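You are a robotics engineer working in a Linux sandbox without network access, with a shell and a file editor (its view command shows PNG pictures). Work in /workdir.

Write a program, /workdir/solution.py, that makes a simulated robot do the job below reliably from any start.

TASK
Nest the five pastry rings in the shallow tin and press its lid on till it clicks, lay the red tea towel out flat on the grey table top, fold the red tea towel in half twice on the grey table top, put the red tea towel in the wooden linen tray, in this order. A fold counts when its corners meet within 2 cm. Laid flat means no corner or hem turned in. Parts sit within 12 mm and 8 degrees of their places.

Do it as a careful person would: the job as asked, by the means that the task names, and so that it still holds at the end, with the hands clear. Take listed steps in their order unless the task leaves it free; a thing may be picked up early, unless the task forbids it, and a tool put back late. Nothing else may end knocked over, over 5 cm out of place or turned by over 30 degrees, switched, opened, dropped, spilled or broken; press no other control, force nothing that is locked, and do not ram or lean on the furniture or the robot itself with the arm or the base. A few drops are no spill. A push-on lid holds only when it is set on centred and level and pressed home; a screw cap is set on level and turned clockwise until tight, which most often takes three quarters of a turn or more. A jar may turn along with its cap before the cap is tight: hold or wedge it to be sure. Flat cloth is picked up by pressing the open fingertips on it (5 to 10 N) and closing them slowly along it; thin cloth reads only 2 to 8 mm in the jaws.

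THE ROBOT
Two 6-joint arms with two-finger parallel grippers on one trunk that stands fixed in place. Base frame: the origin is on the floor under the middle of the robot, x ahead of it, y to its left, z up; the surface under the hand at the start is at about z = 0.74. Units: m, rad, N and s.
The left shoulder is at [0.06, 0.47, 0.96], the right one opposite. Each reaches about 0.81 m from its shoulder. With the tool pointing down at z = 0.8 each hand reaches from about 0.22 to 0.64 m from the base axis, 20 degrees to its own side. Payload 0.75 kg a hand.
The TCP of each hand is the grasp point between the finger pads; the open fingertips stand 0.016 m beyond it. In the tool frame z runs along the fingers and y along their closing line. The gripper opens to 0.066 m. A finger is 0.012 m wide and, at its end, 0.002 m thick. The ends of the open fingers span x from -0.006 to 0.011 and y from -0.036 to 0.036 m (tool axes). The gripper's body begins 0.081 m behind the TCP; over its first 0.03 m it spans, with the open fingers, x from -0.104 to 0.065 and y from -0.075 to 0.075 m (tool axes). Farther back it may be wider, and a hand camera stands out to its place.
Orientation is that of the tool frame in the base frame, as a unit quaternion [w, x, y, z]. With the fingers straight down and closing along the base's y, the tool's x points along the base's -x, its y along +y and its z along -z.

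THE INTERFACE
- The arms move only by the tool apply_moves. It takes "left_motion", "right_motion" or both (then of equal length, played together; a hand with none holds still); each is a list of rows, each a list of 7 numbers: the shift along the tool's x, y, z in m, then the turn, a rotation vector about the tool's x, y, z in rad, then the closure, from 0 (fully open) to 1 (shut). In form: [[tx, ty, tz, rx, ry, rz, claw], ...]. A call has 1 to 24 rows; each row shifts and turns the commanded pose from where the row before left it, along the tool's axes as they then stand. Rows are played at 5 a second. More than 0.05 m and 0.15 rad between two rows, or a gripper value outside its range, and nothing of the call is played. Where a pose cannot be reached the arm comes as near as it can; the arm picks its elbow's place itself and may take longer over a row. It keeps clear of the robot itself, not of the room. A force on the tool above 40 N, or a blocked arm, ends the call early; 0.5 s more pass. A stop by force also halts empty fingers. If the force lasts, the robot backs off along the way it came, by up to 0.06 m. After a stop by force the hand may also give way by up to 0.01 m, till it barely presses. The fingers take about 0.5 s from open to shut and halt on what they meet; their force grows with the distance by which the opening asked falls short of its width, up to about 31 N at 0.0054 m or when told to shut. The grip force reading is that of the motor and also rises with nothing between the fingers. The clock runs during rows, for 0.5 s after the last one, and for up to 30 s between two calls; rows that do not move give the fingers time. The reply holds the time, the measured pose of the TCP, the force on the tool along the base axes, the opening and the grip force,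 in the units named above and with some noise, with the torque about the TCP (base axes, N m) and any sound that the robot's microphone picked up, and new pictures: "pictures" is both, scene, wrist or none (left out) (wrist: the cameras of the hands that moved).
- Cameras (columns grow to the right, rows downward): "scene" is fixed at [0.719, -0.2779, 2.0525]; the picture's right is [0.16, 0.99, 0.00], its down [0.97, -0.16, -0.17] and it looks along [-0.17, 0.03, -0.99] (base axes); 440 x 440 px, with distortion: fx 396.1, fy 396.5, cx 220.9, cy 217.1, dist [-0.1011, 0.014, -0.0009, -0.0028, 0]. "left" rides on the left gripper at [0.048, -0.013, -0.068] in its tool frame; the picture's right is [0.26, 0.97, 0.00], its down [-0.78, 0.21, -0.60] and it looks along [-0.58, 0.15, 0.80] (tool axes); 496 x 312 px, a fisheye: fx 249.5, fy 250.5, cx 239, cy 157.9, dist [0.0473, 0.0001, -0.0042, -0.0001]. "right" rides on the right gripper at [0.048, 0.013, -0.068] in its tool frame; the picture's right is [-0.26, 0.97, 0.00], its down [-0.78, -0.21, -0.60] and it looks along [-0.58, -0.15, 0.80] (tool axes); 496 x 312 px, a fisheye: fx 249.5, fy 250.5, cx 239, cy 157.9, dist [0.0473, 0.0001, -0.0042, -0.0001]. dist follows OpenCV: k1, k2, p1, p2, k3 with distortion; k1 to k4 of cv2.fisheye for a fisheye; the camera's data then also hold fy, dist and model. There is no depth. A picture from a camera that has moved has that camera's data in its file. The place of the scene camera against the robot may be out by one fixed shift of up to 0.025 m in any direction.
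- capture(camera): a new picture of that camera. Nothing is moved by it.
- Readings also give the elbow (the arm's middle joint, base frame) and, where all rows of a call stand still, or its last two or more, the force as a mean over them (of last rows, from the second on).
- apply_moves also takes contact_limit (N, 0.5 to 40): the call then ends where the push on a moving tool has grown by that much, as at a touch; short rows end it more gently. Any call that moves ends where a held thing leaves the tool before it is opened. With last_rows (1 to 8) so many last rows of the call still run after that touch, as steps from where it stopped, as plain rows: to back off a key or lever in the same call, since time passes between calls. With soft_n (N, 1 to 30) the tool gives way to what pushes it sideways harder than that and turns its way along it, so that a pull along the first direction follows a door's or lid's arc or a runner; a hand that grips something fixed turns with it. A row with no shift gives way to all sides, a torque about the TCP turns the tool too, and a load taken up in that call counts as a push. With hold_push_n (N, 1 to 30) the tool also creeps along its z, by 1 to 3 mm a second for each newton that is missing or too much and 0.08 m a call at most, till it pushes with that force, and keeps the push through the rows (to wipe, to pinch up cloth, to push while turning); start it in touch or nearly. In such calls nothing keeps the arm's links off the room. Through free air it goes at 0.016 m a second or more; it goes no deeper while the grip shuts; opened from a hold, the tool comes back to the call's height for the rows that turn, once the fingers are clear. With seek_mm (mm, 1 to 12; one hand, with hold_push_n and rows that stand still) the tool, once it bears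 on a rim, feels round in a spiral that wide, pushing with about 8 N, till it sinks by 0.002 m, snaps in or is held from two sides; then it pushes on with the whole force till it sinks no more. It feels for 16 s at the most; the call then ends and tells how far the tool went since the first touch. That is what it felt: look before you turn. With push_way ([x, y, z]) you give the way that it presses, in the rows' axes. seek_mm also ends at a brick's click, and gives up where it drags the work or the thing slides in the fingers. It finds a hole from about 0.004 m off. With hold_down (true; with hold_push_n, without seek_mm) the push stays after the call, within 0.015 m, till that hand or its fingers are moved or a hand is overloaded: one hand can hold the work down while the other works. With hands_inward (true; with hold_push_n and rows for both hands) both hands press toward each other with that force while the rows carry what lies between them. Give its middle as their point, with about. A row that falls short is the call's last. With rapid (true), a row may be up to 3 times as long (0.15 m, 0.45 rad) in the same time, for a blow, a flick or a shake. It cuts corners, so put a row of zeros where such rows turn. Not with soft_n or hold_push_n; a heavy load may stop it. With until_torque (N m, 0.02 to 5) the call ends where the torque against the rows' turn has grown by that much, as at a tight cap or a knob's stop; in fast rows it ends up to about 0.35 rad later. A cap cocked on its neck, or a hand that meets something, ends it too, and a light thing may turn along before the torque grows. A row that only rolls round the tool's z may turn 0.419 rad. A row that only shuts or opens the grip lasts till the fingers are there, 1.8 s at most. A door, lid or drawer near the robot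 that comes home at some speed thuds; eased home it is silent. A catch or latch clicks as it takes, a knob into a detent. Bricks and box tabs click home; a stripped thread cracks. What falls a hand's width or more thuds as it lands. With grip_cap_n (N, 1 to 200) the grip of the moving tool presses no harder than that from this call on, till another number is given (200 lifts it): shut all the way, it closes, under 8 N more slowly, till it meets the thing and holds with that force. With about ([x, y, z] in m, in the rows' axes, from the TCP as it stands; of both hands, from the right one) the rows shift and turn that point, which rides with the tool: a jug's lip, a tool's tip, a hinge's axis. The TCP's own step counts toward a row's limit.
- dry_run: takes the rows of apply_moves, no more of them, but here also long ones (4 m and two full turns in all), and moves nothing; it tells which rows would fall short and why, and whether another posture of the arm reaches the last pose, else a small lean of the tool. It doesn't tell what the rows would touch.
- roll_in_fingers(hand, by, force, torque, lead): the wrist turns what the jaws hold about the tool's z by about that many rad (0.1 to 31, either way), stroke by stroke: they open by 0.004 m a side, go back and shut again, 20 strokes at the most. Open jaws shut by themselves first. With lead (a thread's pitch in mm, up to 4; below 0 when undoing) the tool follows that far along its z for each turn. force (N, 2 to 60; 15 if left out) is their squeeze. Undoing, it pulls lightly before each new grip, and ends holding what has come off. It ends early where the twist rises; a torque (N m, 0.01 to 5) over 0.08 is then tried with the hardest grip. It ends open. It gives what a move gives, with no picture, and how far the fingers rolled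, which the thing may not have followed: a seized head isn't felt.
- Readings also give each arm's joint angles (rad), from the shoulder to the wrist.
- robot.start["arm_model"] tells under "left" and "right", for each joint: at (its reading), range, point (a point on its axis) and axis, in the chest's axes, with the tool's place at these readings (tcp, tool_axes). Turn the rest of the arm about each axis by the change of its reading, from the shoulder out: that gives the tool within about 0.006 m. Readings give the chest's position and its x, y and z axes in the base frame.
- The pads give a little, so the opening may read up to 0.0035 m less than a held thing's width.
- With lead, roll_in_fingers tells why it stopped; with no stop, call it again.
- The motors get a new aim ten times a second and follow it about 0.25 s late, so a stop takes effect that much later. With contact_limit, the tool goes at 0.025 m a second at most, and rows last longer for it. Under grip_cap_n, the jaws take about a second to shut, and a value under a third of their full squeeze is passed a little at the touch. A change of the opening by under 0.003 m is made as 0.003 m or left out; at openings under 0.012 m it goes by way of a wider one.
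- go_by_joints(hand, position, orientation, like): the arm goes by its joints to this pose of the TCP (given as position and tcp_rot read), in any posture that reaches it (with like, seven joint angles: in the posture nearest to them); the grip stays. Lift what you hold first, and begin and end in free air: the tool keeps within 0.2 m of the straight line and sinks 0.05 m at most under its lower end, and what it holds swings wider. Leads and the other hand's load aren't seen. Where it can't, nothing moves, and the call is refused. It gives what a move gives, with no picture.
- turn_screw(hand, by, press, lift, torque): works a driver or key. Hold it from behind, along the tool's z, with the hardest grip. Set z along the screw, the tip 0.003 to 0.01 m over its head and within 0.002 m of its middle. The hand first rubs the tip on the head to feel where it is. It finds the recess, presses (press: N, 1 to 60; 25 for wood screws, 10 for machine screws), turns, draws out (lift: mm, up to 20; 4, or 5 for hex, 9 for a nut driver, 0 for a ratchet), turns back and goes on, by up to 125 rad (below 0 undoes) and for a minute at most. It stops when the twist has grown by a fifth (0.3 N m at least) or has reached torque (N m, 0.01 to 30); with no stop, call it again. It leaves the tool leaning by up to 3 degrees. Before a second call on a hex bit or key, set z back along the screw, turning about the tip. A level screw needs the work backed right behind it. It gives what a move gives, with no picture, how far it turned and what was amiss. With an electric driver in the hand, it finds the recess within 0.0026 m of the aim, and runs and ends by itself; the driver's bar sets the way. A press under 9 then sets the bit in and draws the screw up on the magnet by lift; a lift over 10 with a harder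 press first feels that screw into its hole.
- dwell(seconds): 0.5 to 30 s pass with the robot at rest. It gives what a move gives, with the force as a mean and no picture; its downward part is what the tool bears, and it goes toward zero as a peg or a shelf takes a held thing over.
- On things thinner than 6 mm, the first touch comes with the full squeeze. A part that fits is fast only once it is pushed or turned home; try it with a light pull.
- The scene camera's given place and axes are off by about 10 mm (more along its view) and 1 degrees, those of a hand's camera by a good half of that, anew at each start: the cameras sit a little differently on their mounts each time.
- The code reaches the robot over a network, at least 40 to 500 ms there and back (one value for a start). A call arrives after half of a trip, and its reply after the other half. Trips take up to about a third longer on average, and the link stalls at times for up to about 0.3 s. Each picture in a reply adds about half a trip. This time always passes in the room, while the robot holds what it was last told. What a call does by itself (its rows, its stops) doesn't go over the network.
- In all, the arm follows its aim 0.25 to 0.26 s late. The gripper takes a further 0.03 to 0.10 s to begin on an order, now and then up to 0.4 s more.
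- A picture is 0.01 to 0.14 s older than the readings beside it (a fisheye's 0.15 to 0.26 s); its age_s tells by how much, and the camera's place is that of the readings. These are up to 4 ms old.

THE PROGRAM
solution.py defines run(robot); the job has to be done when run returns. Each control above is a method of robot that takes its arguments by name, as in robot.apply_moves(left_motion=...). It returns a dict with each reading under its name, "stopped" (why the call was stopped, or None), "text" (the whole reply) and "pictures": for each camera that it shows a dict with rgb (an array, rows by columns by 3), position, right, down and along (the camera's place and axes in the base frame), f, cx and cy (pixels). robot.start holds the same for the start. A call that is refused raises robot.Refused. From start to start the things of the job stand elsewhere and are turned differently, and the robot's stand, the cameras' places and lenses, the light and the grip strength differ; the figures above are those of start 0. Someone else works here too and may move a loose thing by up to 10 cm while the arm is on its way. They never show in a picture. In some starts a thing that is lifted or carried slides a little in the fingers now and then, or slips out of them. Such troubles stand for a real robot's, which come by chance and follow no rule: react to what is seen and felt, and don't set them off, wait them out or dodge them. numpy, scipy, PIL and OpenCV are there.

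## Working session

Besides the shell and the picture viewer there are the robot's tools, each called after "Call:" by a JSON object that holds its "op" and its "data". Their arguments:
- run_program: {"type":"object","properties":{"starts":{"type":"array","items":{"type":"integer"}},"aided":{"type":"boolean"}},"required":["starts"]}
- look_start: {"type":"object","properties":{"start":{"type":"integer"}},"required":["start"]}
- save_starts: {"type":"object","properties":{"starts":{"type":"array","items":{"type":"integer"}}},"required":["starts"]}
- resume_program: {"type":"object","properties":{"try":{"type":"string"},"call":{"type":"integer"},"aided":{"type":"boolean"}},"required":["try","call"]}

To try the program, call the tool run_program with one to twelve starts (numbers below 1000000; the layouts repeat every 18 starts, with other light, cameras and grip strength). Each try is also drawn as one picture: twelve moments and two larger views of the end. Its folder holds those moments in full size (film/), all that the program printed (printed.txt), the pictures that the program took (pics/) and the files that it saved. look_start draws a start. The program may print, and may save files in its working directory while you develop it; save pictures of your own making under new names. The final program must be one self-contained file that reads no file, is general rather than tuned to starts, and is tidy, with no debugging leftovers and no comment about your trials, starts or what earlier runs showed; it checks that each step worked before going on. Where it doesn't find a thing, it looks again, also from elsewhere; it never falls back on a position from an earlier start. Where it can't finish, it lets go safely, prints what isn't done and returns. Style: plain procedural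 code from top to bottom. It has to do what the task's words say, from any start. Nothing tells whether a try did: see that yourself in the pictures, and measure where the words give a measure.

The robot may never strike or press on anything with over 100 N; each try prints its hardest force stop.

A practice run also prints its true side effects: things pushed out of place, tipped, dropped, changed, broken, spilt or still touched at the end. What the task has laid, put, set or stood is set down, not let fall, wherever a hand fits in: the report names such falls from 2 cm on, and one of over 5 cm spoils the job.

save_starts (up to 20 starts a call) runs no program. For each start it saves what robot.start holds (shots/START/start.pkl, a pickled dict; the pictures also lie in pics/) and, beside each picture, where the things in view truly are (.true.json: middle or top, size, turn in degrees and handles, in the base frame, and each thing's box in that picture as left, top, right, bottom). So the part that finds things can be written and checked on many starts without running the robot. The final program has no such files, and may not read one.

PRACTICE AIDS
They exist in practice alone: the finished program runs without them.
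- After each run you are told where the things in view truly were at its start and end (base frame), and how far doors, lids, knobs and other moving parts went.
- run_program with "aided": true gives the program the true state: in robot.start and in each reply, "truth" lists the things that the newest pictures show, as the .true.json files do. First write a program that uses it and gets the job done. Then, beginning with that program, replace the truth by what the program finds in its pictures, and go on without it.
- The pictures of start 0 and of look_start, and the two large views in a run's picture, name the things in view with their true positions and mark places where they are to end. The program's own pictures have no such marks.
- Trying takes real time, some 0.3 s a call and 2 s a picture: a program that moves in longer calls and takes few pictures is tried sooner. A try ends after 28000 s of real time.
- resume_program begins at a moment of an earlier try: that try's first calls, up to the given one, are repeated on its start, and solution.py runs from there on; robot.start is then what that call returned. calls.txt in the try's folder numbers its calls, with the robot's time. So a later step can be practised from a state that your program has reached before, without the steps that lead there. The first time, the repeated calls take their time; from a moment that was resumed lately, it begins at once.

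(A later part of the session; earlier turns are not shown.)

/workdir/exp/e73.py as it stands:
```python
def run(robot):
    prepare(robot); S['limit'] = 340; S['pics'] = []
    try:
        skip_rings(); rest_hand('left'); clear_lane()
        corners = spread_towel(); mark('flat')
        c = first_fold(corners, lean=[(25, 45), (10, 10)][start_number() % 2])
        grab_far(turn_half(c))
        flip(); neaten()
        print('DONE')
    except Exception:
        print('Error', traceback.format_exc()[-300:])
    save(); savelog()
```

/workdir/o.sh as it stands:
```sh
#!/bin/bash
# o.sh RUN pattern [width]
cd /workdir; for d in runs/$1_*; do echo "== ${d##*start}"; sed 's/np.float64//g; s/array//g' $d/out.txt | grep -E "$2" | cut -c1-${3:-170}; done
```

Call:
{"op": "run_program", "data": {"starts": [37,41,42,44,48,40,46,47,49,43], "aided": true}}

```text
start 37: the program ran to its end; ended at 277 s after 166 calls; force stops 0; side effects: linen tray was pushed out of place; picture: runs/117_start37/film.png
truly, at the start (base frame, m): shallow tin middle [0.378, 0.142, 0.759], turned -90.0 degrees; purple pastry ring middle [0.481, 0.174, 0.767], turned -34.0 degrees; blue pastry ring middle [0.491, 0.275, 0.767], turned 20.0 degrees; green pastry ring middle [0.259, 0.188, 0.767], turned 95.0 degrees; yellow pastry ring middle [0.355, 0.245, 0.767], turned -156.0 degrees; red pastry ring middle [0.512, 0.09, 0.762], turned 91.0 degrees; deep tin lid middle [0.641, 0.168, 0.773], turned 68.0 degrees; red tea towel middle [0.437, -0.121, 0.757], its own corners [[0.315, -0.047, 0.77], [0.35, -0.241, 0.741], [0.578, -0.209, 0.755], [0.561, -0.054, 0.741]], 25% lying open; grey table top top [0.598, -0.123, 0.74], turned -90.0 degrees; linen tray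 top [0.438, -0.451, 0.746], turned -74.0 degrees; pastry board middle [0.378, 0.187, 0.746], turned -90.0 degrees; wooden linen tray middle [0.438, -0.451, 0.757], turned -74.0 degrees
truly, at the end (base frame, m): shallow tin middle [0.378, 0.142, 0.759], turned -90.0 degrees; purple pastry ring middle [0.481, 0.174, 0.767], turned -34.0 degrees; blue pastry ring middle [0.491, 0.275, 0.767], turned 20.0 degrees; yellow pastry ring middle [0.355, 0.245, 0.767], turned -156.0 degrees; red pastry ring middle [0.5, 0.101, 0.764], turned 95.0 degrees; deep tin lid middle [0.641, 0.168, 0.773], turned 68.0 degrees; red tea towel middle [0.388, -0.079, 0.746], its own corners [[0.322, -0.218, 0.741], [0.354, -0.223, 0.742], [0.343, -0.223, 0.742], [0.341, -0.185, 0.758]], 27% lying open; grey table top top [0.598, -0.123, 0.74], turned -90.0 degrees; linen tray top [0.448, -0.512, 0.746], turned -77.0 degrees; pastry board middle [0.378, 0.187, 0.746], turned -90.0 degrees; wooden linen tray middle [0.448, -0.512, 0.757], turned -77.0 degrees; wooden coaster middle [0.585, 0.177, 0.744], turned -87.0 degrees

start 41: the program ran to its end; ended at 290 s after 168 calls; force stops 0; side effects: linen tray was pushed out of place; picture: runs/117_start41/film.png
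truly, at the start (base frame, m): shallow tin middle [0.338, 0.166, 0.759], turned -108.0 degrees; purple pastry ring middle [0.456, 0.371, 0.752], turned 179.0 degrees; blue pastry ring middle [0.243, 0.141, 0.761], turned 46.0 degrees; green pastry ring middle [0.257, 0.271, 0.767], turned -37.0 degrees; yellow pastry ring middle [0.371, 0.332, 0.767], turned -79.0 degrees; red pastry ring middle [0.486, 0.227, 0.767], turned -75.0 degrees; deep tin lid middle [0.625, 0.229, 0.771], turned 159.0 degrees; red tea towel middle [0.437, -0.071, 0.757], its own corners [[0.315, 0.003, 0.77], [0.35, -0.191, 0.741], [0.578, -0.159, 0.755], [0.561, -0.004, 0.741]], 25% lying open; grey table top top [0.598, -0.073, 0.74], turned -90.0 degrees; linen tray top [0.438, -0.357, 0.746], turned -74.0 degrees; pastry board middle [0.376, 0.244, 0.746], turned -92.0 degrees; wooden coaster middle [0.585, 0.176, 0.744], turned -92.0 degrees; wooden linen tray middle [0.438, -0.357, 0.757], turned -74.0 degrees; blue washing tub middle [0.618, 0.442, 0.772], turned -90.0 degrees
truly, at the end (base frame, m): shallow tin middle [0.338, 0.166, 0.759], turned -108.0 degrees; purple pastry ring middle [0.456, 0.371, 0.752], turned 179.0 degrees; blue pastry ring middle [0.243, 0.141, 0.761], turned 46.0 degrees; green pastry ring middle [0.257, 0.271, 0.767], turned -37.0 degrees; yellow pastry ring middle [0.371, 0.332, 0.767], turned -79.0 degrees; red pastry ring middle [0.486, 0.227, 0.767], turned -75.0 degrees; deep tin lid middle [0.625, 0.229, 0.771], turned 159.0 degrees; red tea towel middle [0.392, -0.087, 0.746], its own corners [[0.32, -0.221, 0.741], [0.357, -0.226, 0.744], [0.347, -0.231, 0.744], [0.335, -0.207, 0.757]], 28% lying open; grey table top top [0.598, -0.073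, 0.74], turned -90.0 degrees; linen tray top [0.458, -0.492, 0.746], turned -78.0 degrees; pastry board middle [0.376, 0.244, 0.746], turned -92.0 degrees; wooden linen tray middle [0.458, -0.492, 0.757], turned -78.0 degrees; wooden coaster middle [0.585, 0.176, 0.744], turned -92.0 degrees

start 42: the program ran to its end; ended at 284 s after 160 calls; force stops 0; side effects: linen tray was pushed out of place; picture: runs/117_start42/film.png
truly, at the start (base frame, m): shallow tin middle [0.354, 0.111, 0.759], turned -103.0 degrees; purple pastry ring middle [0.514, 0.174, 0.752], turned -89.0 degrees; blue pastry ring middle [0.43, 0.274, 0.767], turned -86.0 degrees; green pastry ring middle [0.248, 0.197, 0.767], turned 59.0 degrees; yellow pastry ring middle [0.365, 0.294, 0.762], turned -95.0 degrees; red pastry ring middle [0.472, 0.095, 0.767], turned -122.0 degrees; deep tin lid middle [0.616, 0.169, 0.775], turned 26.0 degrees; red tea towel middle [0.437, -0.121, 0.757], its own corners [[0.315, -0.047, 0.77], [0.35, -0.241, 0.741], [0.578, -0.209, 0.755], [0.561, -0.054, 0.741]], 25% lying open; grey table top top [0.598, -0.123, 0.74], turned -90.0 degrees; linen tray top [0.451, -0.472, 0.746], turned -106.0 degrees; wooden linen tray middle [0.451, -0.472, 0.757], turned -106.0 degrees
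truly, at the end (base frame, m): shallow tin middle [0.354, 0.111, 0.759], turned -103.0 degrees; purple pastry ring middle [0.514, 0.174, 0.752], turned -89.0 degrees; blue pastry ring middle [0.43, 0.274, 0.767], turned -86.0 degrees; yellow pastry ring middle [0.365, 0.294, 0.762], turned -95.0 degrees; red pastry ring middle [0.472, 0.095, 0.767], turned -122.0 degrees; deep tin lid middle [0.616, 0.169, 0.775], turned 26.0 degrees; red tea towel middle [0.406, -0.088, 0.746], its own corners [[0.353, -0.237, 0.747], [0.371, -0.245, 0.744], [0.365, -0.246, 0.743], [0.514, -0.09, 0.748]], 30% lying open; grey table top top [0.598, -0.123, 0.74], turned -90.0 degrees; linen tray top [0.444, -0.534, 0.746], turned -102.0 degrees; pastry board middle [0.361, 0.183, 0.746], turned -88.0 degrees; wooden linen tray middle [0.444, -0.534, 0.757], turned -102.0 degrees; wooden coaster middle [0.593, 0.146, 0.744], turned -71.0 degrees

start 44: the program ran to its end; ended at 340 s after 157 calls; force stops 0; side effects: linen tray was pushed out of place; picture: runs/117_start44/film.png
truly, at the start (base frame, m): shallow tin middle [0.366, 0.179, 0.759], turned -88.0 degrees; purple pastry ring middle [0.493, 0.307, 0.767], turned 92.0 degrees; blue pastry ring middle [0.278, 0.152, 0.767], turned 23.0 degrees; green pastry ring middle [0.437, 0.336, 0.762], turned 56.0 degrees; yellow pastry ring middle [0.27, 0.272, 0.767], turned -86.0 degrees; red pastry ring middle [0.499, 0.171, 0.767], turned -44.0 degrees; deep tin lid middle [0.632, 0.175, 0.773], turned -2.0 degrees; red tea towel middle [0.437, -0.071, 0.757], its own corners [[0.315, 0.003, 0.77], [0.35, -0.191, 0.741], [0.578, -0.159, 0.755], [0.561, -0.004, 0.741]], 25% lying open; grey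 table top top [0.598, -0.073, 0.74], turned -90.0 degrees; linen tray top [0.421, -0.427, 0.746], turned -108.0 degrees; pastry board middle [0.364, 0.224, 0.746], turned -88.0 degrees; wooden coaster middle [0.572, 0.179, 0.744], turned -100.0 degrees
truly, at the end (base frame, m): shallow tin middle [0.366, 0.179, 0.759], turned -88.0 degrees; purple pastry ring middle [0.493, 0.307, 0.767], turned 92.0 degrees; blue pastry ring middle [0.278, 0.152, 0.767], turned 23.0 degrees; green pastry ring middle [0.437, 0.336, 0.762], turned 56.0 degrees; yellow pastry ring middle [0.27, 0.272, 0.767], turned -86.0 degrees; red pastry ring middle [0.499, 0.171, 0.767], turned -44.0 degrees; deep tin lid middle [0.632, 0.175, 0.773], turned -2.0 degrees; red tea towel middle [0.381, -0.103, 0.742], its own corners [[0.57, -0.188, 0.752], [0.259, -0.225, 0.752], [0.236, -0.259, 0.744], [0.578, -0.182, 0.741]], 51% lying open; grey table top top [0.598, -0.073, 0.74], turned -90.0 degrees; linen tray top [0.409, -0.501, 0.746], turned -103.0 degrees; wooden coaster middle [0.572, 0.179, 0.744], turned -100.0 degrees; pastry board middle [0.364, 0.224, 0.746], turned -88.0 degrees; icing leaflet middle [0.887, -0.303, 0.873], turned -90.0 degrees; wooden linen tray middle [0.409, -0.501, 0.757], turned -103.0 degrees; candle leaflet middle [0.887, 0.157, 0.873], turned -90.0 degrees; blue washing tub middle [0.64, 0.438, 0.772], turned -89.0 degrees

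start 48: the program ran to its end; ended at 342 s after 181 calls; force stops 0; side effects: gingham is still touched; picture: runs/117_start48/film.png
truly, at the start (base frame, m): shallow tin middle [0.381, 0.109, 0.759], turned 143.0 degrees; purple pastry ring middle [0.295, 0.259, 0.767], turned -95.0 degrees; blue pastry ring middle [0.294, 0.105, 0.767], turned 61.0 degrees; green pastry ring middle [0.239, 0.279, 0.763], turned -2.0 degrees; yellow pastry ring middle [0.378, 0.242, 0.767], turned 103.0 degrees; red pastry ring middle [0.262, 0.198, 0.767], turned 162.0 degrees; deep tin lid middle [0.567, 0.167, 0.775], turned -17.0 degrees; red tea towel middle [0.437, -0.121, 0.757], its own corners [[0.315, -0.047, 0.77], [0.35, -0.241, 0.741], [0.578, -0.209, 0.755], [0.561, -0.054, 0.741]], 25% lying open; grey table top top [0.598, -0.123, 0.74], turned -90.0 degrees; linen tray top [0.424, -0.471, 0.746], turned -84.0 degrees; pastry board middle [0.357, 0.174, 0.746], turned -94.0 degrees; wooden linen tray middle [0.424, -0.471, 0.757], turned -84.0 degrees; wooden coaster middle [0.59, 0.167, 0.744], turned -114.0 degrees
truly, at the end (base frame, m): shallow tin middle [0.381, 0.109, 0.759], turned 143.0 degrees; green pastry ring middle [0.239, 0.279, 0.763], turned -2.0 degrees; yellow pastry ring middle [0.378, 0.242, 0.767], turned 103.0 degrees; deep tin lid middle [0.567, 0.167, 0.775], turned -17.0 degrees; red tea towel middle [0.414, -0.083, 0.756], its own corners [[0.384, -0.2, 0.817], [0.373, -0.21, 0.755], [0.372, -0.222, 0.745], [0.391, -0.151, 0.791]], 25% lying open; grey table top top [0.598, -0.123, 0.74], turned -90.0 degrees; linen tray top [0.43, -0.521, 0.746], turned -85.0 degrees; pastry board middle [0.357,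 0.174, 0.746], turned -94.0 degrees; wooden coaster middle [0.59, 0.167, 0.744], turned -114.0 degrees; wooden linen tray middle [0.43, -0.521, 0.757], turned -85.0 degrees

start 40: the program ran to its end; ended at 340 s after 197 calls; force stops 0; side effects: linen tray was pushed out of place; picture: runs/117_start40/film.png
truly, at the start (base frame, m): shallow tin middle [0.366, 0.131, 0.759], turned -87.0 degrees; purple pastry ring middle [0.309, 0.199, 0.767], turned -61.0 degrees; blue pastry ring middle [0.534, 0.192, 0.756], turned -86.0 degrees; green pastry ring middle [0.241, 0.251, 0.767], turned 44.0 degrees; yellow pastry ring middle [0.401, 0.253, 0.767], turned -49.0 degrees; red pastry ring middle [0.449, 0.093, 0.767], turned -174.0 degrees; deep tin lid middle [0.62, 0.172, 0.775], turned 9.0 degrees; red tea towel middle [0.437, -0.121, 0.757], its own corners [[0.315, -0.047, 0.77], [0.35, -0.241, 0.741], [0.578, -0.209, 0.755], [0.561, -0.054, 0.741]], 25% lying open; grey table top top [0.598, -0.123, 0.74], turned -90.0 degrees; linen tray top [0.462, -0.46, 0.746], turned -82.0 degrees
truly, at the end (base frame, m): shallow tin middle [0.366, 0.131, 0.759], turned -87.0 degrees; purple pastry ring middle [0.309, 0.199, 0.767], turned -61.0 degrees; blue pastry ring middle [0.534, 0.192, 0.756], turned -86.0 degrees; green pastry ring middle [0.241, 0.251, 0.767], turned 44.0 degrees; yellow pastry ring middle [0.401, 0.253, 0.767], turned -49.0 degrees; red pastry ring middle [0.449, 0.093, 0.767], turned -174.0 degrees; deep tin lid middle [0.62, 0.172, 0.775], turned 9.0 degrees; red tea towel middle [0.404, -0.114, 0.748], its own corners [[0.329, -0.245, 0.741], [0.369, -0.253, 0.741], [0.374, -0.249, 0.741], [0.331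, -0.219, 0.749]], 25% lying open; grey table top top [0.598, -0.123, 0.74], turned -90.0 degrees; linen tray top [0.468, -0.512, 0.746], turned -83.0 degrees; pastry board middle [0.364, 0.176, 0.746], turned -87.0 degrees; wooden linen tray middle [0.468, -0.512, 0.757], turned -83.0 degrees; wooden coaster middle [0.612, 0.156, 0.744], turned -58.0 degrees

start 46: the program ran to its end; ended at 334 s after 172 calls; force stops 0; side effects: linen tray was pushed out of place; picture: runs/117_start46/film.png
truly, at the start (base frame, m): shallow tin middle [0.297, 0.083, 0.757], turned -64.0 degrees; purple pastry ring middle [0.306, 0.219, 0.767], turned -155.0 degrees; blue pastry ring middle [0.301, 0.168, 0.767], turned -133.0 degrees; green pastry ring middle [0.281, 0.278, 0.767], turned -109.0 degrees; yellow pastry ring middle [0.389, 0.269, 0.767], turned 112.0 degrees; red pastry ring middle [0.476, 0.136, 0.767], turned -92.0 degrees; deep tin lid middle [0.636, 0.139, 0.773], turned -176.0 degrees; red tea towel middle [0.437, -0.121, 0.757], its own corners [[0.315, -0.048, 0.77], [0.35, -0.241, 0.741], [0.578, -0.209, 0.755], [0.561, -0.054, 0.741]], 25% lying open; grey table top top [0.598, -0.123, 0.74], turned -90.0 degrees; linen tray top [0.455, -0.428, 0.746], turned -114.0 degrees; pastry board middle [0.382, 0.183, 0.746], turned -92.0 degrees; wooden linen tray middle [0.455, -0.428, 0.757], turned -114.0 degrees
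truly, at the end (base frame, m): shallow tin middle [0.297, 0.083, 0.757], turned -64.0 degrees; purple pastry ring middle [0.306, 0.219, 0.767], turned -155.0 degrees; blue pastry ring middle [0.301, 0.168, 0.767], turned -133.0 degrees; green pastry ring middle [0.281, 0.278, 0.767], turned -109.0 degrees; yellow pastry ring middle [0.389, 0.269, 0.767], turned 112.0 degrees; red pastry ring middle [0.476, 0.136, 0.767], turned -92.0 degrees; deep tin lid middle [0.636, 0.139, 0.773], turned -176.0 degrees; red tea towel middle [0.448, -0.182, 0.743], its own corners [[0.27, 0.01, 0.741], [0.272, -0.33, 0.752], [0.676, -0.37, 0.741], [0.615, -0.028, 0.741]], 78% lying open; grey table top top [0.598, -0.123, 0.74], turned -90.0 degrees; linen tray top [0.432, -0.567, 0.746], turned -103.0 degrees; pastry board middle [0.382, 0.183, 0.746], turned -92.0 degrees; wooden coaster middle [0.61, 0.193, 0.744], turned -71.0 degrees; wooden linen tray middle [0.432, -0.567, 0.757], turned -103.0 degrees; blue washing tub middle [0.645, 0.383, 0.772], turned -92.0 degrees

start 47: the program ran to its end; ended at 286 s after 167 calls; force stops 0; side effects: none; picture: runs/117_start47/film.png
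truly, at the start (base frame, m): shallow tin middle [0.332, 0.1, 0.759], turned 13.0 degrees; purple pastry ring middle [0.261, 0.174, 0.767], turned -63.0 degrees; blue pastry ring middle [0.249, 0.092, 0.767], turned -169.0 degrees; green pastry ring middle [0.375, 0.183, 0.767], turned -49.0 degrees; yellow pastry ring middle [0.377, 0.275, 0.762], turned -71.0 degrees; red pastry ring middle [0.484, 0.217, 0.767], turned 163.0 degrees; deep tin lid middle [0.629, 0.218, 0.771], turned -122.0 degrees; red tea towel middle [0.437, -0.121, 0.757], its own corners [[0.315, -0.047, 0.77], [0.35, -0.241, 0.741], [0.578, -0.209, 0.755], [0.561, -0.054, 0.741]], 25% lying open; grey table top top [0.598, -0.123, 0.74], turned -90.0 degrees; linen tray top [0.441, -0.479, 0.746], turned -88.0 degrees; pastry board middle [0.363, 0.165, 0.746], turned -92.0 degrees; wooden linen tray middle [0.441, -0.479, 0.757], turned -88.0 degrees; wooden coaster middle [0.583, 0.167, 0.744], turned -92.0 degrees
truly, at the end (base frame, m): shallow tin middle [0.332, 0.1, 0.759], turned 13.0 degrees; purple pastry ring middle [0.261, 0.174, 0.767], turned -63.0 degrees; blue pastry ring middle [0.249, 0.092, 0.767], turned -169.0 degrees; green pastry ring middle [0.375, 0.183, 0.767], turned -49.0 degrees; yellow pastry ring middle [0.377, 0.275, 0.762], turned -71.0 degrees; red pastry ring middle [0.484, 0.217, 0.767], turned 163.0 degrees; deep tin lid middle [0.629, 0.218, 0.771], turned -122.0 degrees; red tea towel middle [0.357, -0.113, 0.746], its own corners [[0.295, -0.235, 0.741], [0.322, -0.229, 0.749], [0.303, -0.249, 0.746], [0.293, -0.228, 0.765]], 27% lying open; grey table top top [0.598, -0.123, 0.74], turned -90.0 degrees; linen tray top [0.443, -0.506, 0.746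], turned -89.0 degrees; pastry board middle [0.363, 0.165, 0.746], turned -92.0 degrees; wooden linen tray middle [0.443, -0.506, 0.757], turned -89.0 degrees; wooden coaster middle [0.583, 0.167, 0.744], turned -92.0 degrees

start 49: the program ran to its end; ended at 341 s after 189 calls; force stops 0; side effects: linen tray was pushed out of place; gingham is still touched; picture: runs/117_start49/film.png
truly, at the start (base frame, m): shallow tin middle [0.378, 0.142, 0.759], turned -90.0 degrees; purple pastry ring middle [0.451, 0.268, 0.767], turned 160.0 degrees; blue pastry ring middle [0.286, 0.187, 0.767], turned -111.0 degrees; green pastry ring middle [0.247, 0.089, 0.762], turned 102.0 degrees; yellow pastry ring middle [0.368, 0.223, 0.767], turned 149.0 degrees; red pastry ring middle [0.498, 0.116, 0.767], turned -30.0 degrees; deep tin lid middle [0.548, 0.223, 0.771], turned 54.0 degrees; red tea towel middle [0.437, -0.121, 0.757], its own corners [[0.315, -0.047, 0.77], [0.35, -0.241, 0.741], [0.578, -0.209, 0.755], [0.561, -0.054, 0.741]], 25% lying open; grey table top top [0.598, -0.123, 0.74], turned -90.0 degrees; linen tray top [0.452, -0.434, 0.746], turned -78.0 degrees; pastry board middle [0.378, 0.187, 0.746], turned -90.0 degrees; wooden coaster middle [0.588, 0.167, 0.744], turned -90.0 degrees; blue washing tub middle [0.63, 0.388, 0.772], turned -91.0 degrees; wooden linen tray middle [0.452, -0.434, 0.757], turned -78.0 degrees
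truly, at the end (base frame, m): shallow tin middle [0.38, 0.15, 0.759], turned -92.0 degrees; purple pastry ring middle [0.458, 0.273, 0.767], turned 158.0 degrees; blue pastry ring middle [0.29, 0.198, 0.767], turned -113.0 degrees; green pastry ring middle [0.203, 0.105, 0.76], turned 154.0 degrees; yellow pastry ring middle [0.373, 0.231, 0.767], turned 147.0 degrees; red pastry ring middle [0.499, 0.119, 0.767], turned -33.0 degrees; deep tin lid middle [0.551, 0.224, 0.771], turned 54.0 degrees; red tea towel middle [0.44, -0.124, 0.742], its own corners [[0.572, 0.046, 0.746], [0.556, -0.278, 0.755], [0.554, -0.301, 0.741], [0.557, 0.047, 0.741]], 52% lying open; grey table top top [0.598, -0.123, 0.74], turned -90.0 degrees; wooden coaster middle [0.59, 0.166, 0.744], turned -91.0 degrees; pastry board middle [0.382, 0.195, 0.746], turned -92.0 degrees; wooden linen tray middle [0.462, -0.501, 0.757], turned -80.0 degrees; icing leaflet middle [0.887, -0.353, 0.873], turned -90.0 degrees; candle leaflet middle [0.887, 0.107, 0.873], turned -90.0 degrees; blue washing tub middle [0.63, 0.388, 0.772], turned -91.0 degrees; beech candle block middle [0.783, 0.177, 0.524], turned -90.0 degrees

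start 43: the program ran to its end; ended at 229 s after 121 calls; force stops 0; side effects: linen tray was pushed out of place; picture: runs/117_start43/film.png
truly, at the start (base frame, m): shallow tin middle [0.401, 0.094, 0.759], turned -3.0 degrees; purple pastry ring middle [0.465, 0.269, 0.767], turned 14.0 degrees; blue pastry ring middle [0.29, 0.167, 0.767], turned -96.0 degrees; green pastry ring middle [0.25, 0.262, 0.767], turned -18.0 degrees; yellow pastry ring middle [0.323, 0.269, 0.767], turned -131.0 degrees; red pastry ring middle [0.487, 0.156, 0.767], turned 73.0 degrees; deep tin lid middle [0.595, 0.187, 0.775], turned 37.0 degrees; red tea towel middle [0.437, -0.121, 0.757], its own corners [[0.315, -0.047, 0.77], [0.35, -0.241, 0.741], [0.578, -0.209, 0.755], [0.561, -0.054, 0.741]], 25% lying open; grey table top top [0.598, -0.123, 0.74], turned -90.0 degrees; linen tray top [0.422, -0.475, 0.746], turned -81.0 degrees; pastry board middle [0.378, 0.187, 0.746], turned -90.0 degrees; wooden linen tray middle [0.422, -0.475, 0.757], turned -81.0 degrees; wooden coaster middle [0.614, 0.172, 0.744], turned -68.0 degrees
truly, at the end (base frame, m): shallow tin middle [0.401, 0.094, 0.759], turned -3.0 degrees; purple pastry ring middle [0.465, 0.269, 0.767], turned 14.0 degrees; blue pastry ring middle [0.29, 0.167, 0.767], turned -96.0 degrees; green pastry ring middle [0.25, 0.262, 0.767], turned -18.0 degrees; yellow pastry ring middle [0.323, 0.269, 0.767], turned -131.0 degrees; red pastry ring middle [0.487, 0.156, 0.767], turned 73.0 degrees; deep tin lid middle [0.595, 0.187, 0.775], turned 37.0 degrees; red tea towel middle [0.472, -0.111, 0.742], its own corners [[0.671, -0.051, 0.749], [0.471, -0.322, 0.748], [0.483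, -0.319, 0.744], [0.667, -0.025, 0.741]], 52% lying open; grey table top top [0.598, -0.123, 0.74], turned -90.0 degrees; linen tray top [0.431, -0.543, 0.746], turned -83.0 degrees; pastry board middle [0.378, 0.187, 0.746], turned -90.0 degrees; wooden coaster middle [0.614, 0.172, 0.744], turned -68.0 degrees; candle leaflet middle [0.887, 0.107, 0.873], turned -90.0 degrees; blue washing tub middle [0.632, 0.391, 0.772], turned -90.0 degrees; icing leaflet middle [0.887, -0.353, 0.873], turned -90.0 degrees
```

```bash
cd /workdir; ./o.sh 117 'drawn in A|tips from|\] released \[|RESULT|turned A|tails|STACK (over|FOLD2)|Error|Trouble|short' 150
```

```text
== 37
[175.2] drawn in A-D [-324, -31, 205] B-C [-332, 38, 209] C [545, -299, 743] D [534, 52, 741] top 0.959 open 0.69 spread 506
[183.8] tips from corners [-32, -33, 24] [-28, 35, 29]
[188.2] released [2, -6, 11] [-8, 21, 10]
[200.6] RESULT A-D [2, -4, 11] B-C [1, 10, 2] from tips [32, 32, -13] [30, -24, -26] AB 338
[219.0] turned A-D [-4, -3, 11] B-C [10, 1, 2] C [237, -256, 744] D [579, -176, 741] top 0.76 open 0.52 spread 351
[247.6] tails [-9.  2. 37.] [ 2. 12. -1.]
[258.5] STACK over A,B,C from D [[11, 1, 2], [8, 16, 47], [11, 47, 21]] tips [19, 37, 22] spread 53
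[277.1] STACK FOLD2 A,B,C from D [[11, 0, 0], [-21, 5, -1], [-2, 38, 16]] tips [-3, 20, 95] spread 43
== 40
[197.5] drawn in A-D [-335, -29, 199] B-C [-327, 34, 217] C [539, -314, 741] D [535, 37, 744] top 0.964 open 0.7 spread 509
[206.6] tips from corners [-28, -34, 25] [-28, 33, 29]
[211.2] released [18, -20, 12] [-11, 8, 20]
[226.6] RESULT A-D [19, -20, 12] B-C [-6, 5, 11] from tips [46, 16, -16] [21, -28, -18] AB 330
[244.9] turned A-D [-16, -23, 12] B-C [4, 7, 11] C [243, -265, 741] D [588, -185, 741] top 0.758 open 0.51 spread 354
[266.6] a move fell short: stopped in row 6 (left hand): the held thing left the tool; the commanded pose is now the measured one
[304.5] tails [ -8. -10.  21.] [21.  1. -1.]
[316.5] STACK over A,B,C from D [[3, 7, 11], [16, 24, 43], [11, 60, 40]] tips [19, 40, 26] spread 73
[340.4] Error y", line 1934, in truth
    if S['reading']['clock'] > S.get('limit', 1e9): raise RuntimeError('time limit')
RuntimeError: time limit
== 41
[178.2] drawn in A-D [-336, -39, 198] B-C [-350, 18, 210] C [561, -265, 745] D [544, 84, 746] top 0.958 open 0.71 spread 514
[187.4] tips from corners [-31, -28, 21] [-28, 28, 26]
[192.0] released [-1, -6, 14] [-14, 17, 9]
[206.7] RESULT A-D [1, -3, 9] B-C [-10, 10, 5] from tips [32, 27, -15] [16, -19, -21] AB 340
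[227.2] turned A-D [-5, -2, 9] B-C [8, 11, 5] C [232, -251, 745] D [577, -184, 741] top 0.76 open 0.52 spread 351
[256.7] tails [-10.   0.  34.] [-2.  7. -0.]
[268.3] STACK over A,B,C from D [[10, 12, 5], [6, 25, 45], [11, 53, 22]] tips [19, 46, 22] spread 58
[289.7] STACK FOLD2 A,B,C from D [[10, 5, 0], [-27, 10, -3], [-12, 24, 13]] tips [1, 29, 92] spread 37
== 42
[176.2] drawn in A-D [-333, -22, 194] B-C [-327, 44, 210] C [541, -320, 745] D [539, 30, 746] top 0.963 open 0.7 spread 508
[185.3] tips from corners [-29, -32, 21] [-29, 33, 28]
[190.9] released [4, -11, 14] [-9, 16, 13]
[205.0] RESULT A-D [5, -8, 12] B-C [2, 4, 2] from tips [34, 26, -14] [31, -29, -25] AB 340
[223.8] turned A-D [-11, -11, 13] B-C [6, 3, 3] C [263, -278, 745] D [597, -170, 741] top 0.759 open 0.52 spread 351
[252.0] tails [-6. -2. 25.] [ 29.   4. -30.]
[263.8] STACK over A,B,C from D [[4, 4, 4], [10, 25, 40], [145, 156, 6]] tips [20, 44, 24] spread 213
[283.5] STACK FOLD2 A,B,C from D [[6, 1, 1], [-12, 9, 4], [149, 156, 5]] tips [4, 24, 93] spread 218
== 43
[176.8] drawn in A-D [-331, -12, 207] B-C [-327, 50, 212] C [537, -350, 743] D [543, 0, 741] top 0.959 open 0.69 spread 512
[186.3] tips from corners [-28, -35, 28] [-33, 31, 25]
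[191.1] released [12, -29, 17] [-18, 4, 12]
[204.0] RESULT A-D [17, -19, 8] B-C [-8, -9, 4] from tips [40, 25, -20] [28, -36, -20] AB 345
[223.7] turned A-D [4, -26, 8] B-C [-12, -3, 4] C [483, -319, 744] D [667, -25, 741] top 0.761 open 0.52 spread 356
[228.1] Error ~~~~^^^^^^^^^^^^^^^^^^^^^^^^^^^^^^^^^^^^^^^^^^^^^^^^^^^^^^^^^^^^^^^^^^^^^^^^^^^^^^^^
    raise Trouble('a place is out of reach')
<run_path>.Trouble: a place is out of reach
== 44
[269.5] drawn in A-D [-325, -21, 205] B-C [-328, 42, 197] C [540, -288, 745] D [532, 63, 741] top 0.964 open 0.69 spread 510
[281.3] tips from corners [-29, -31, 26] [-30, 30, 23]
[288.0] released [5, -9, 11] [-29, 29, 7]
[304.5] RESULT A-D [4, -9, 11] B-C [-28, 30, 8] from tips [33, 24, -15] [1, -1, -15] AB 317
[327.7] turned A-D [-8, -6, 11] B-C [23, 34, 8] C [236, -259, 744] D [578, -182, 741] top 0.76 open 0.51 spread 351
[340.1] Error , in play
    if S['reading']['clock'] > S.get('limit', 1e9): raise RuntimeError('time limit')
RuntimeError: time limit
== 46
[291.3] a move fell short: ['row 3 (row 3: the arm is stretched; short by 0.006 m and 0.017 rad)']
[333.6] Error Traceback (most recent call last):
    raise Trouble('the towel would not lie flat')
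<run_path>.Trouble: the towel would not lie flat
== 47
[105.5] a move fell short: ['row 7 (row 7: the arm is stretched; short by 0.007 m and 0.035 rad)']
[179.3] drawn in A-D [-334, -41, 202] B-C [-351, 13, 205] C [557, -307, 746] D [540, 41, 742] top 0.961 open 0.72 spread 517
[188.7] tips from corners [-31, -29, 18] [-26, 29, 21]
[193.8] released [-7, -9, 16] [-18, 18, 9]
[207.6] RESULT A-D [-5, -7, 12] B-C [-17, 17, 8] from tips [24, 25, -6] [11, -12, -12] AB 328
[225.2] turned A-D [-8, 4, 12] B-C [14, 21, 8] C [231, -264, 747] D [576, -196, 741] top 0.759 open 0.52 spread 352
[253.6] tails [-12.  -1.  36.] [-4.  4. -0.]
[265.6] STACK over A,B,C from D [[15, 20, 9], [10, 27, 47], [22, 65, 25]] tips [26, 52, 23] spread 73
[285.8] STACK FOLD2 A,B,C from D [[19, 20, 3], [-8, 14, -5], [-10, 21, 19]] tips [26, 43, 90] spread 33
== 48
[186.5] drawn in A-D [-325, -45, 212] B-C [-343, 14, 210] C [555, -301, 745] D [539, 47, 741] top 0.965 open 0.7 spread 514
[196.9] tips from corners [-29, -32, 30] [-29, 31, 25]
[202.2] released [10, -19, 15] [-16, 11, 14]
[216.6] RESULT A-D [11, -16, 11] B-C [-12, 5, 10] from tips [39, 19, -19] [18, -27, -15] AB 334
[238.7] turned A-D [-14, -15, 12] B-C [3, 12, 10] C [246, -261, 745] D [589, -182, 741] top 0.76 open 0.52 spread 352
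[260.8] a move fell short: stopped in row 6 (right hand): the held thing left the tool; the commanded pose is now the measured one
[291.6] a move fell short: stopped in row 3 (left hand): the held thing left the tool; the commanded pose is now the measured one
[333.7] tails [-12. -12.  39.] [22.  5. -2.]
[342.1] Error y", line 407, in raw_view
    if S['reading']['clock'] > S.get('limit', 1e9): raise RuntimeError('time limit')
RuntimeError: time limit
== 49
[108.7] a move fell short: ['row 3 (row 3: the arm is stretched; short by 0.022 m and 0.087 rad)']
[300.3] a move fell short: ["row 1 (row 1: the arm would meet the robot's body; short by 0.001 m and 0.052 rad)"]
[316.7] drawn in A-D [-340, -20, 198] B-C [-336, 38, 213] C [554, -300, 741] D [553, 51, 741] top 0.959 open 0.71 spread 515
[326.1] tips from corners [-29, -24, 18] [-31, 30, 25]
[330.8] released [12, -2, 8] [2, 23, 14]
[340.6] Error , in play
    if S['reading']['clock'] > S.get('limit', 1e9): raise RuntimeError('time limit')
RuntimeError: time limit
```

```bash
cd /workdir; ls; ls src exp | head -150; wc -l src/*.py exp/m2.py exp/n3.py exp/dev.py exp/e73.py
```

```text
__pycache__
ba.py
build.sh
cal
cam.py
cn.py
exp
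last.sh
lib.py
mont.py
o.sh
o1
o2
pc.py
pics
pics.py
pm.py
pt.py
pv.py
pz.py
runs
rv.py
sc.py
shots
show.py
solution.py
src
src_ctx12
start0
t1.py
t10.py
t11.py
t2.py
t20.py
t21.py
t22.py
t23.py
t24.py
t25.py
t26.py
t3.py
t30.py
t31.py
t32.py
t33.py
t34.py
t35.py
t36.py
t4.py
t40.py
t41.py
t42.py
t43.py
t44.py
t45.py
t46.py
t47.py
t5.py
t50.py
t51.py
t52.py
t53.py
t54.py
t55.py
t56.py
t57.py
t58.py
t59.py
t6.py
t60.py
t61.py
t62.py
t7.py
t70.py
t71.py
t72.py
t8.py
t80.py
t81.py
t82.py
t9.py
t90.py
t91.py
t92.py
tab.py
up.py
v
variant
viz.py
exp:
base0.py
base1.py
cloth0.py
cloth1.py
cloth2.py
cloth3.py
cloth4.py
cloth5.py
cloth6.py
cloth7.py
dev.py
e1.py
e10.py
e11.py
e12.py
e13.py
e14.py
e15.py
e16.py
e17.py
e18.py
e19.py
e2.py
e20.py
e21.py
e22.py
e23.py
e24.py
e25.py
e26.py
e27.py
e28.py
e29.py
e3.py
e30.py
e31.py
e32.py
e33.py
e34.py
e35.py
e36.py
e4.py
e40.py
e41.py
e42.py
e43.py
e44.py
e5.py
e50.py
e51.py
e52.py
e53.py
e54.py
e55.py
e56.py
e57.py
e58.py
e59.py
e6.py
e60.py
e61.py
e62.py
e63.py
e64.py
e65.py
e66.py
e67.py
e68.py
e69.py
e7.py
e70.py
e71.py
e72.py
e73.py
e8.py
e9.py
f2.py
g2.py
h2.py
k2.py
m2.py
n1.py
n2.py
n3.py
qf.py
view.py

src:
10_base.py
20_motion.py
30_camera.py
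40_calib.py
45_table.py
50_round.py
60_nest.py
70_cloth.py
80_towel.py
   163 src/10_base.py
   185 src/20_motion.py
   113 src/30_camera.py
   141 src/40_calib.py
    67 src/45_table.py
   232 src/50_round.py
   472 src/60_nest.py
   334 src/70_cloth.py
   196 src/80_towel.py
   216 exp/m2.py
    57 exp/n3.py
   118 exp/dev.py
    12 exp/e73.py
  2306 total
```

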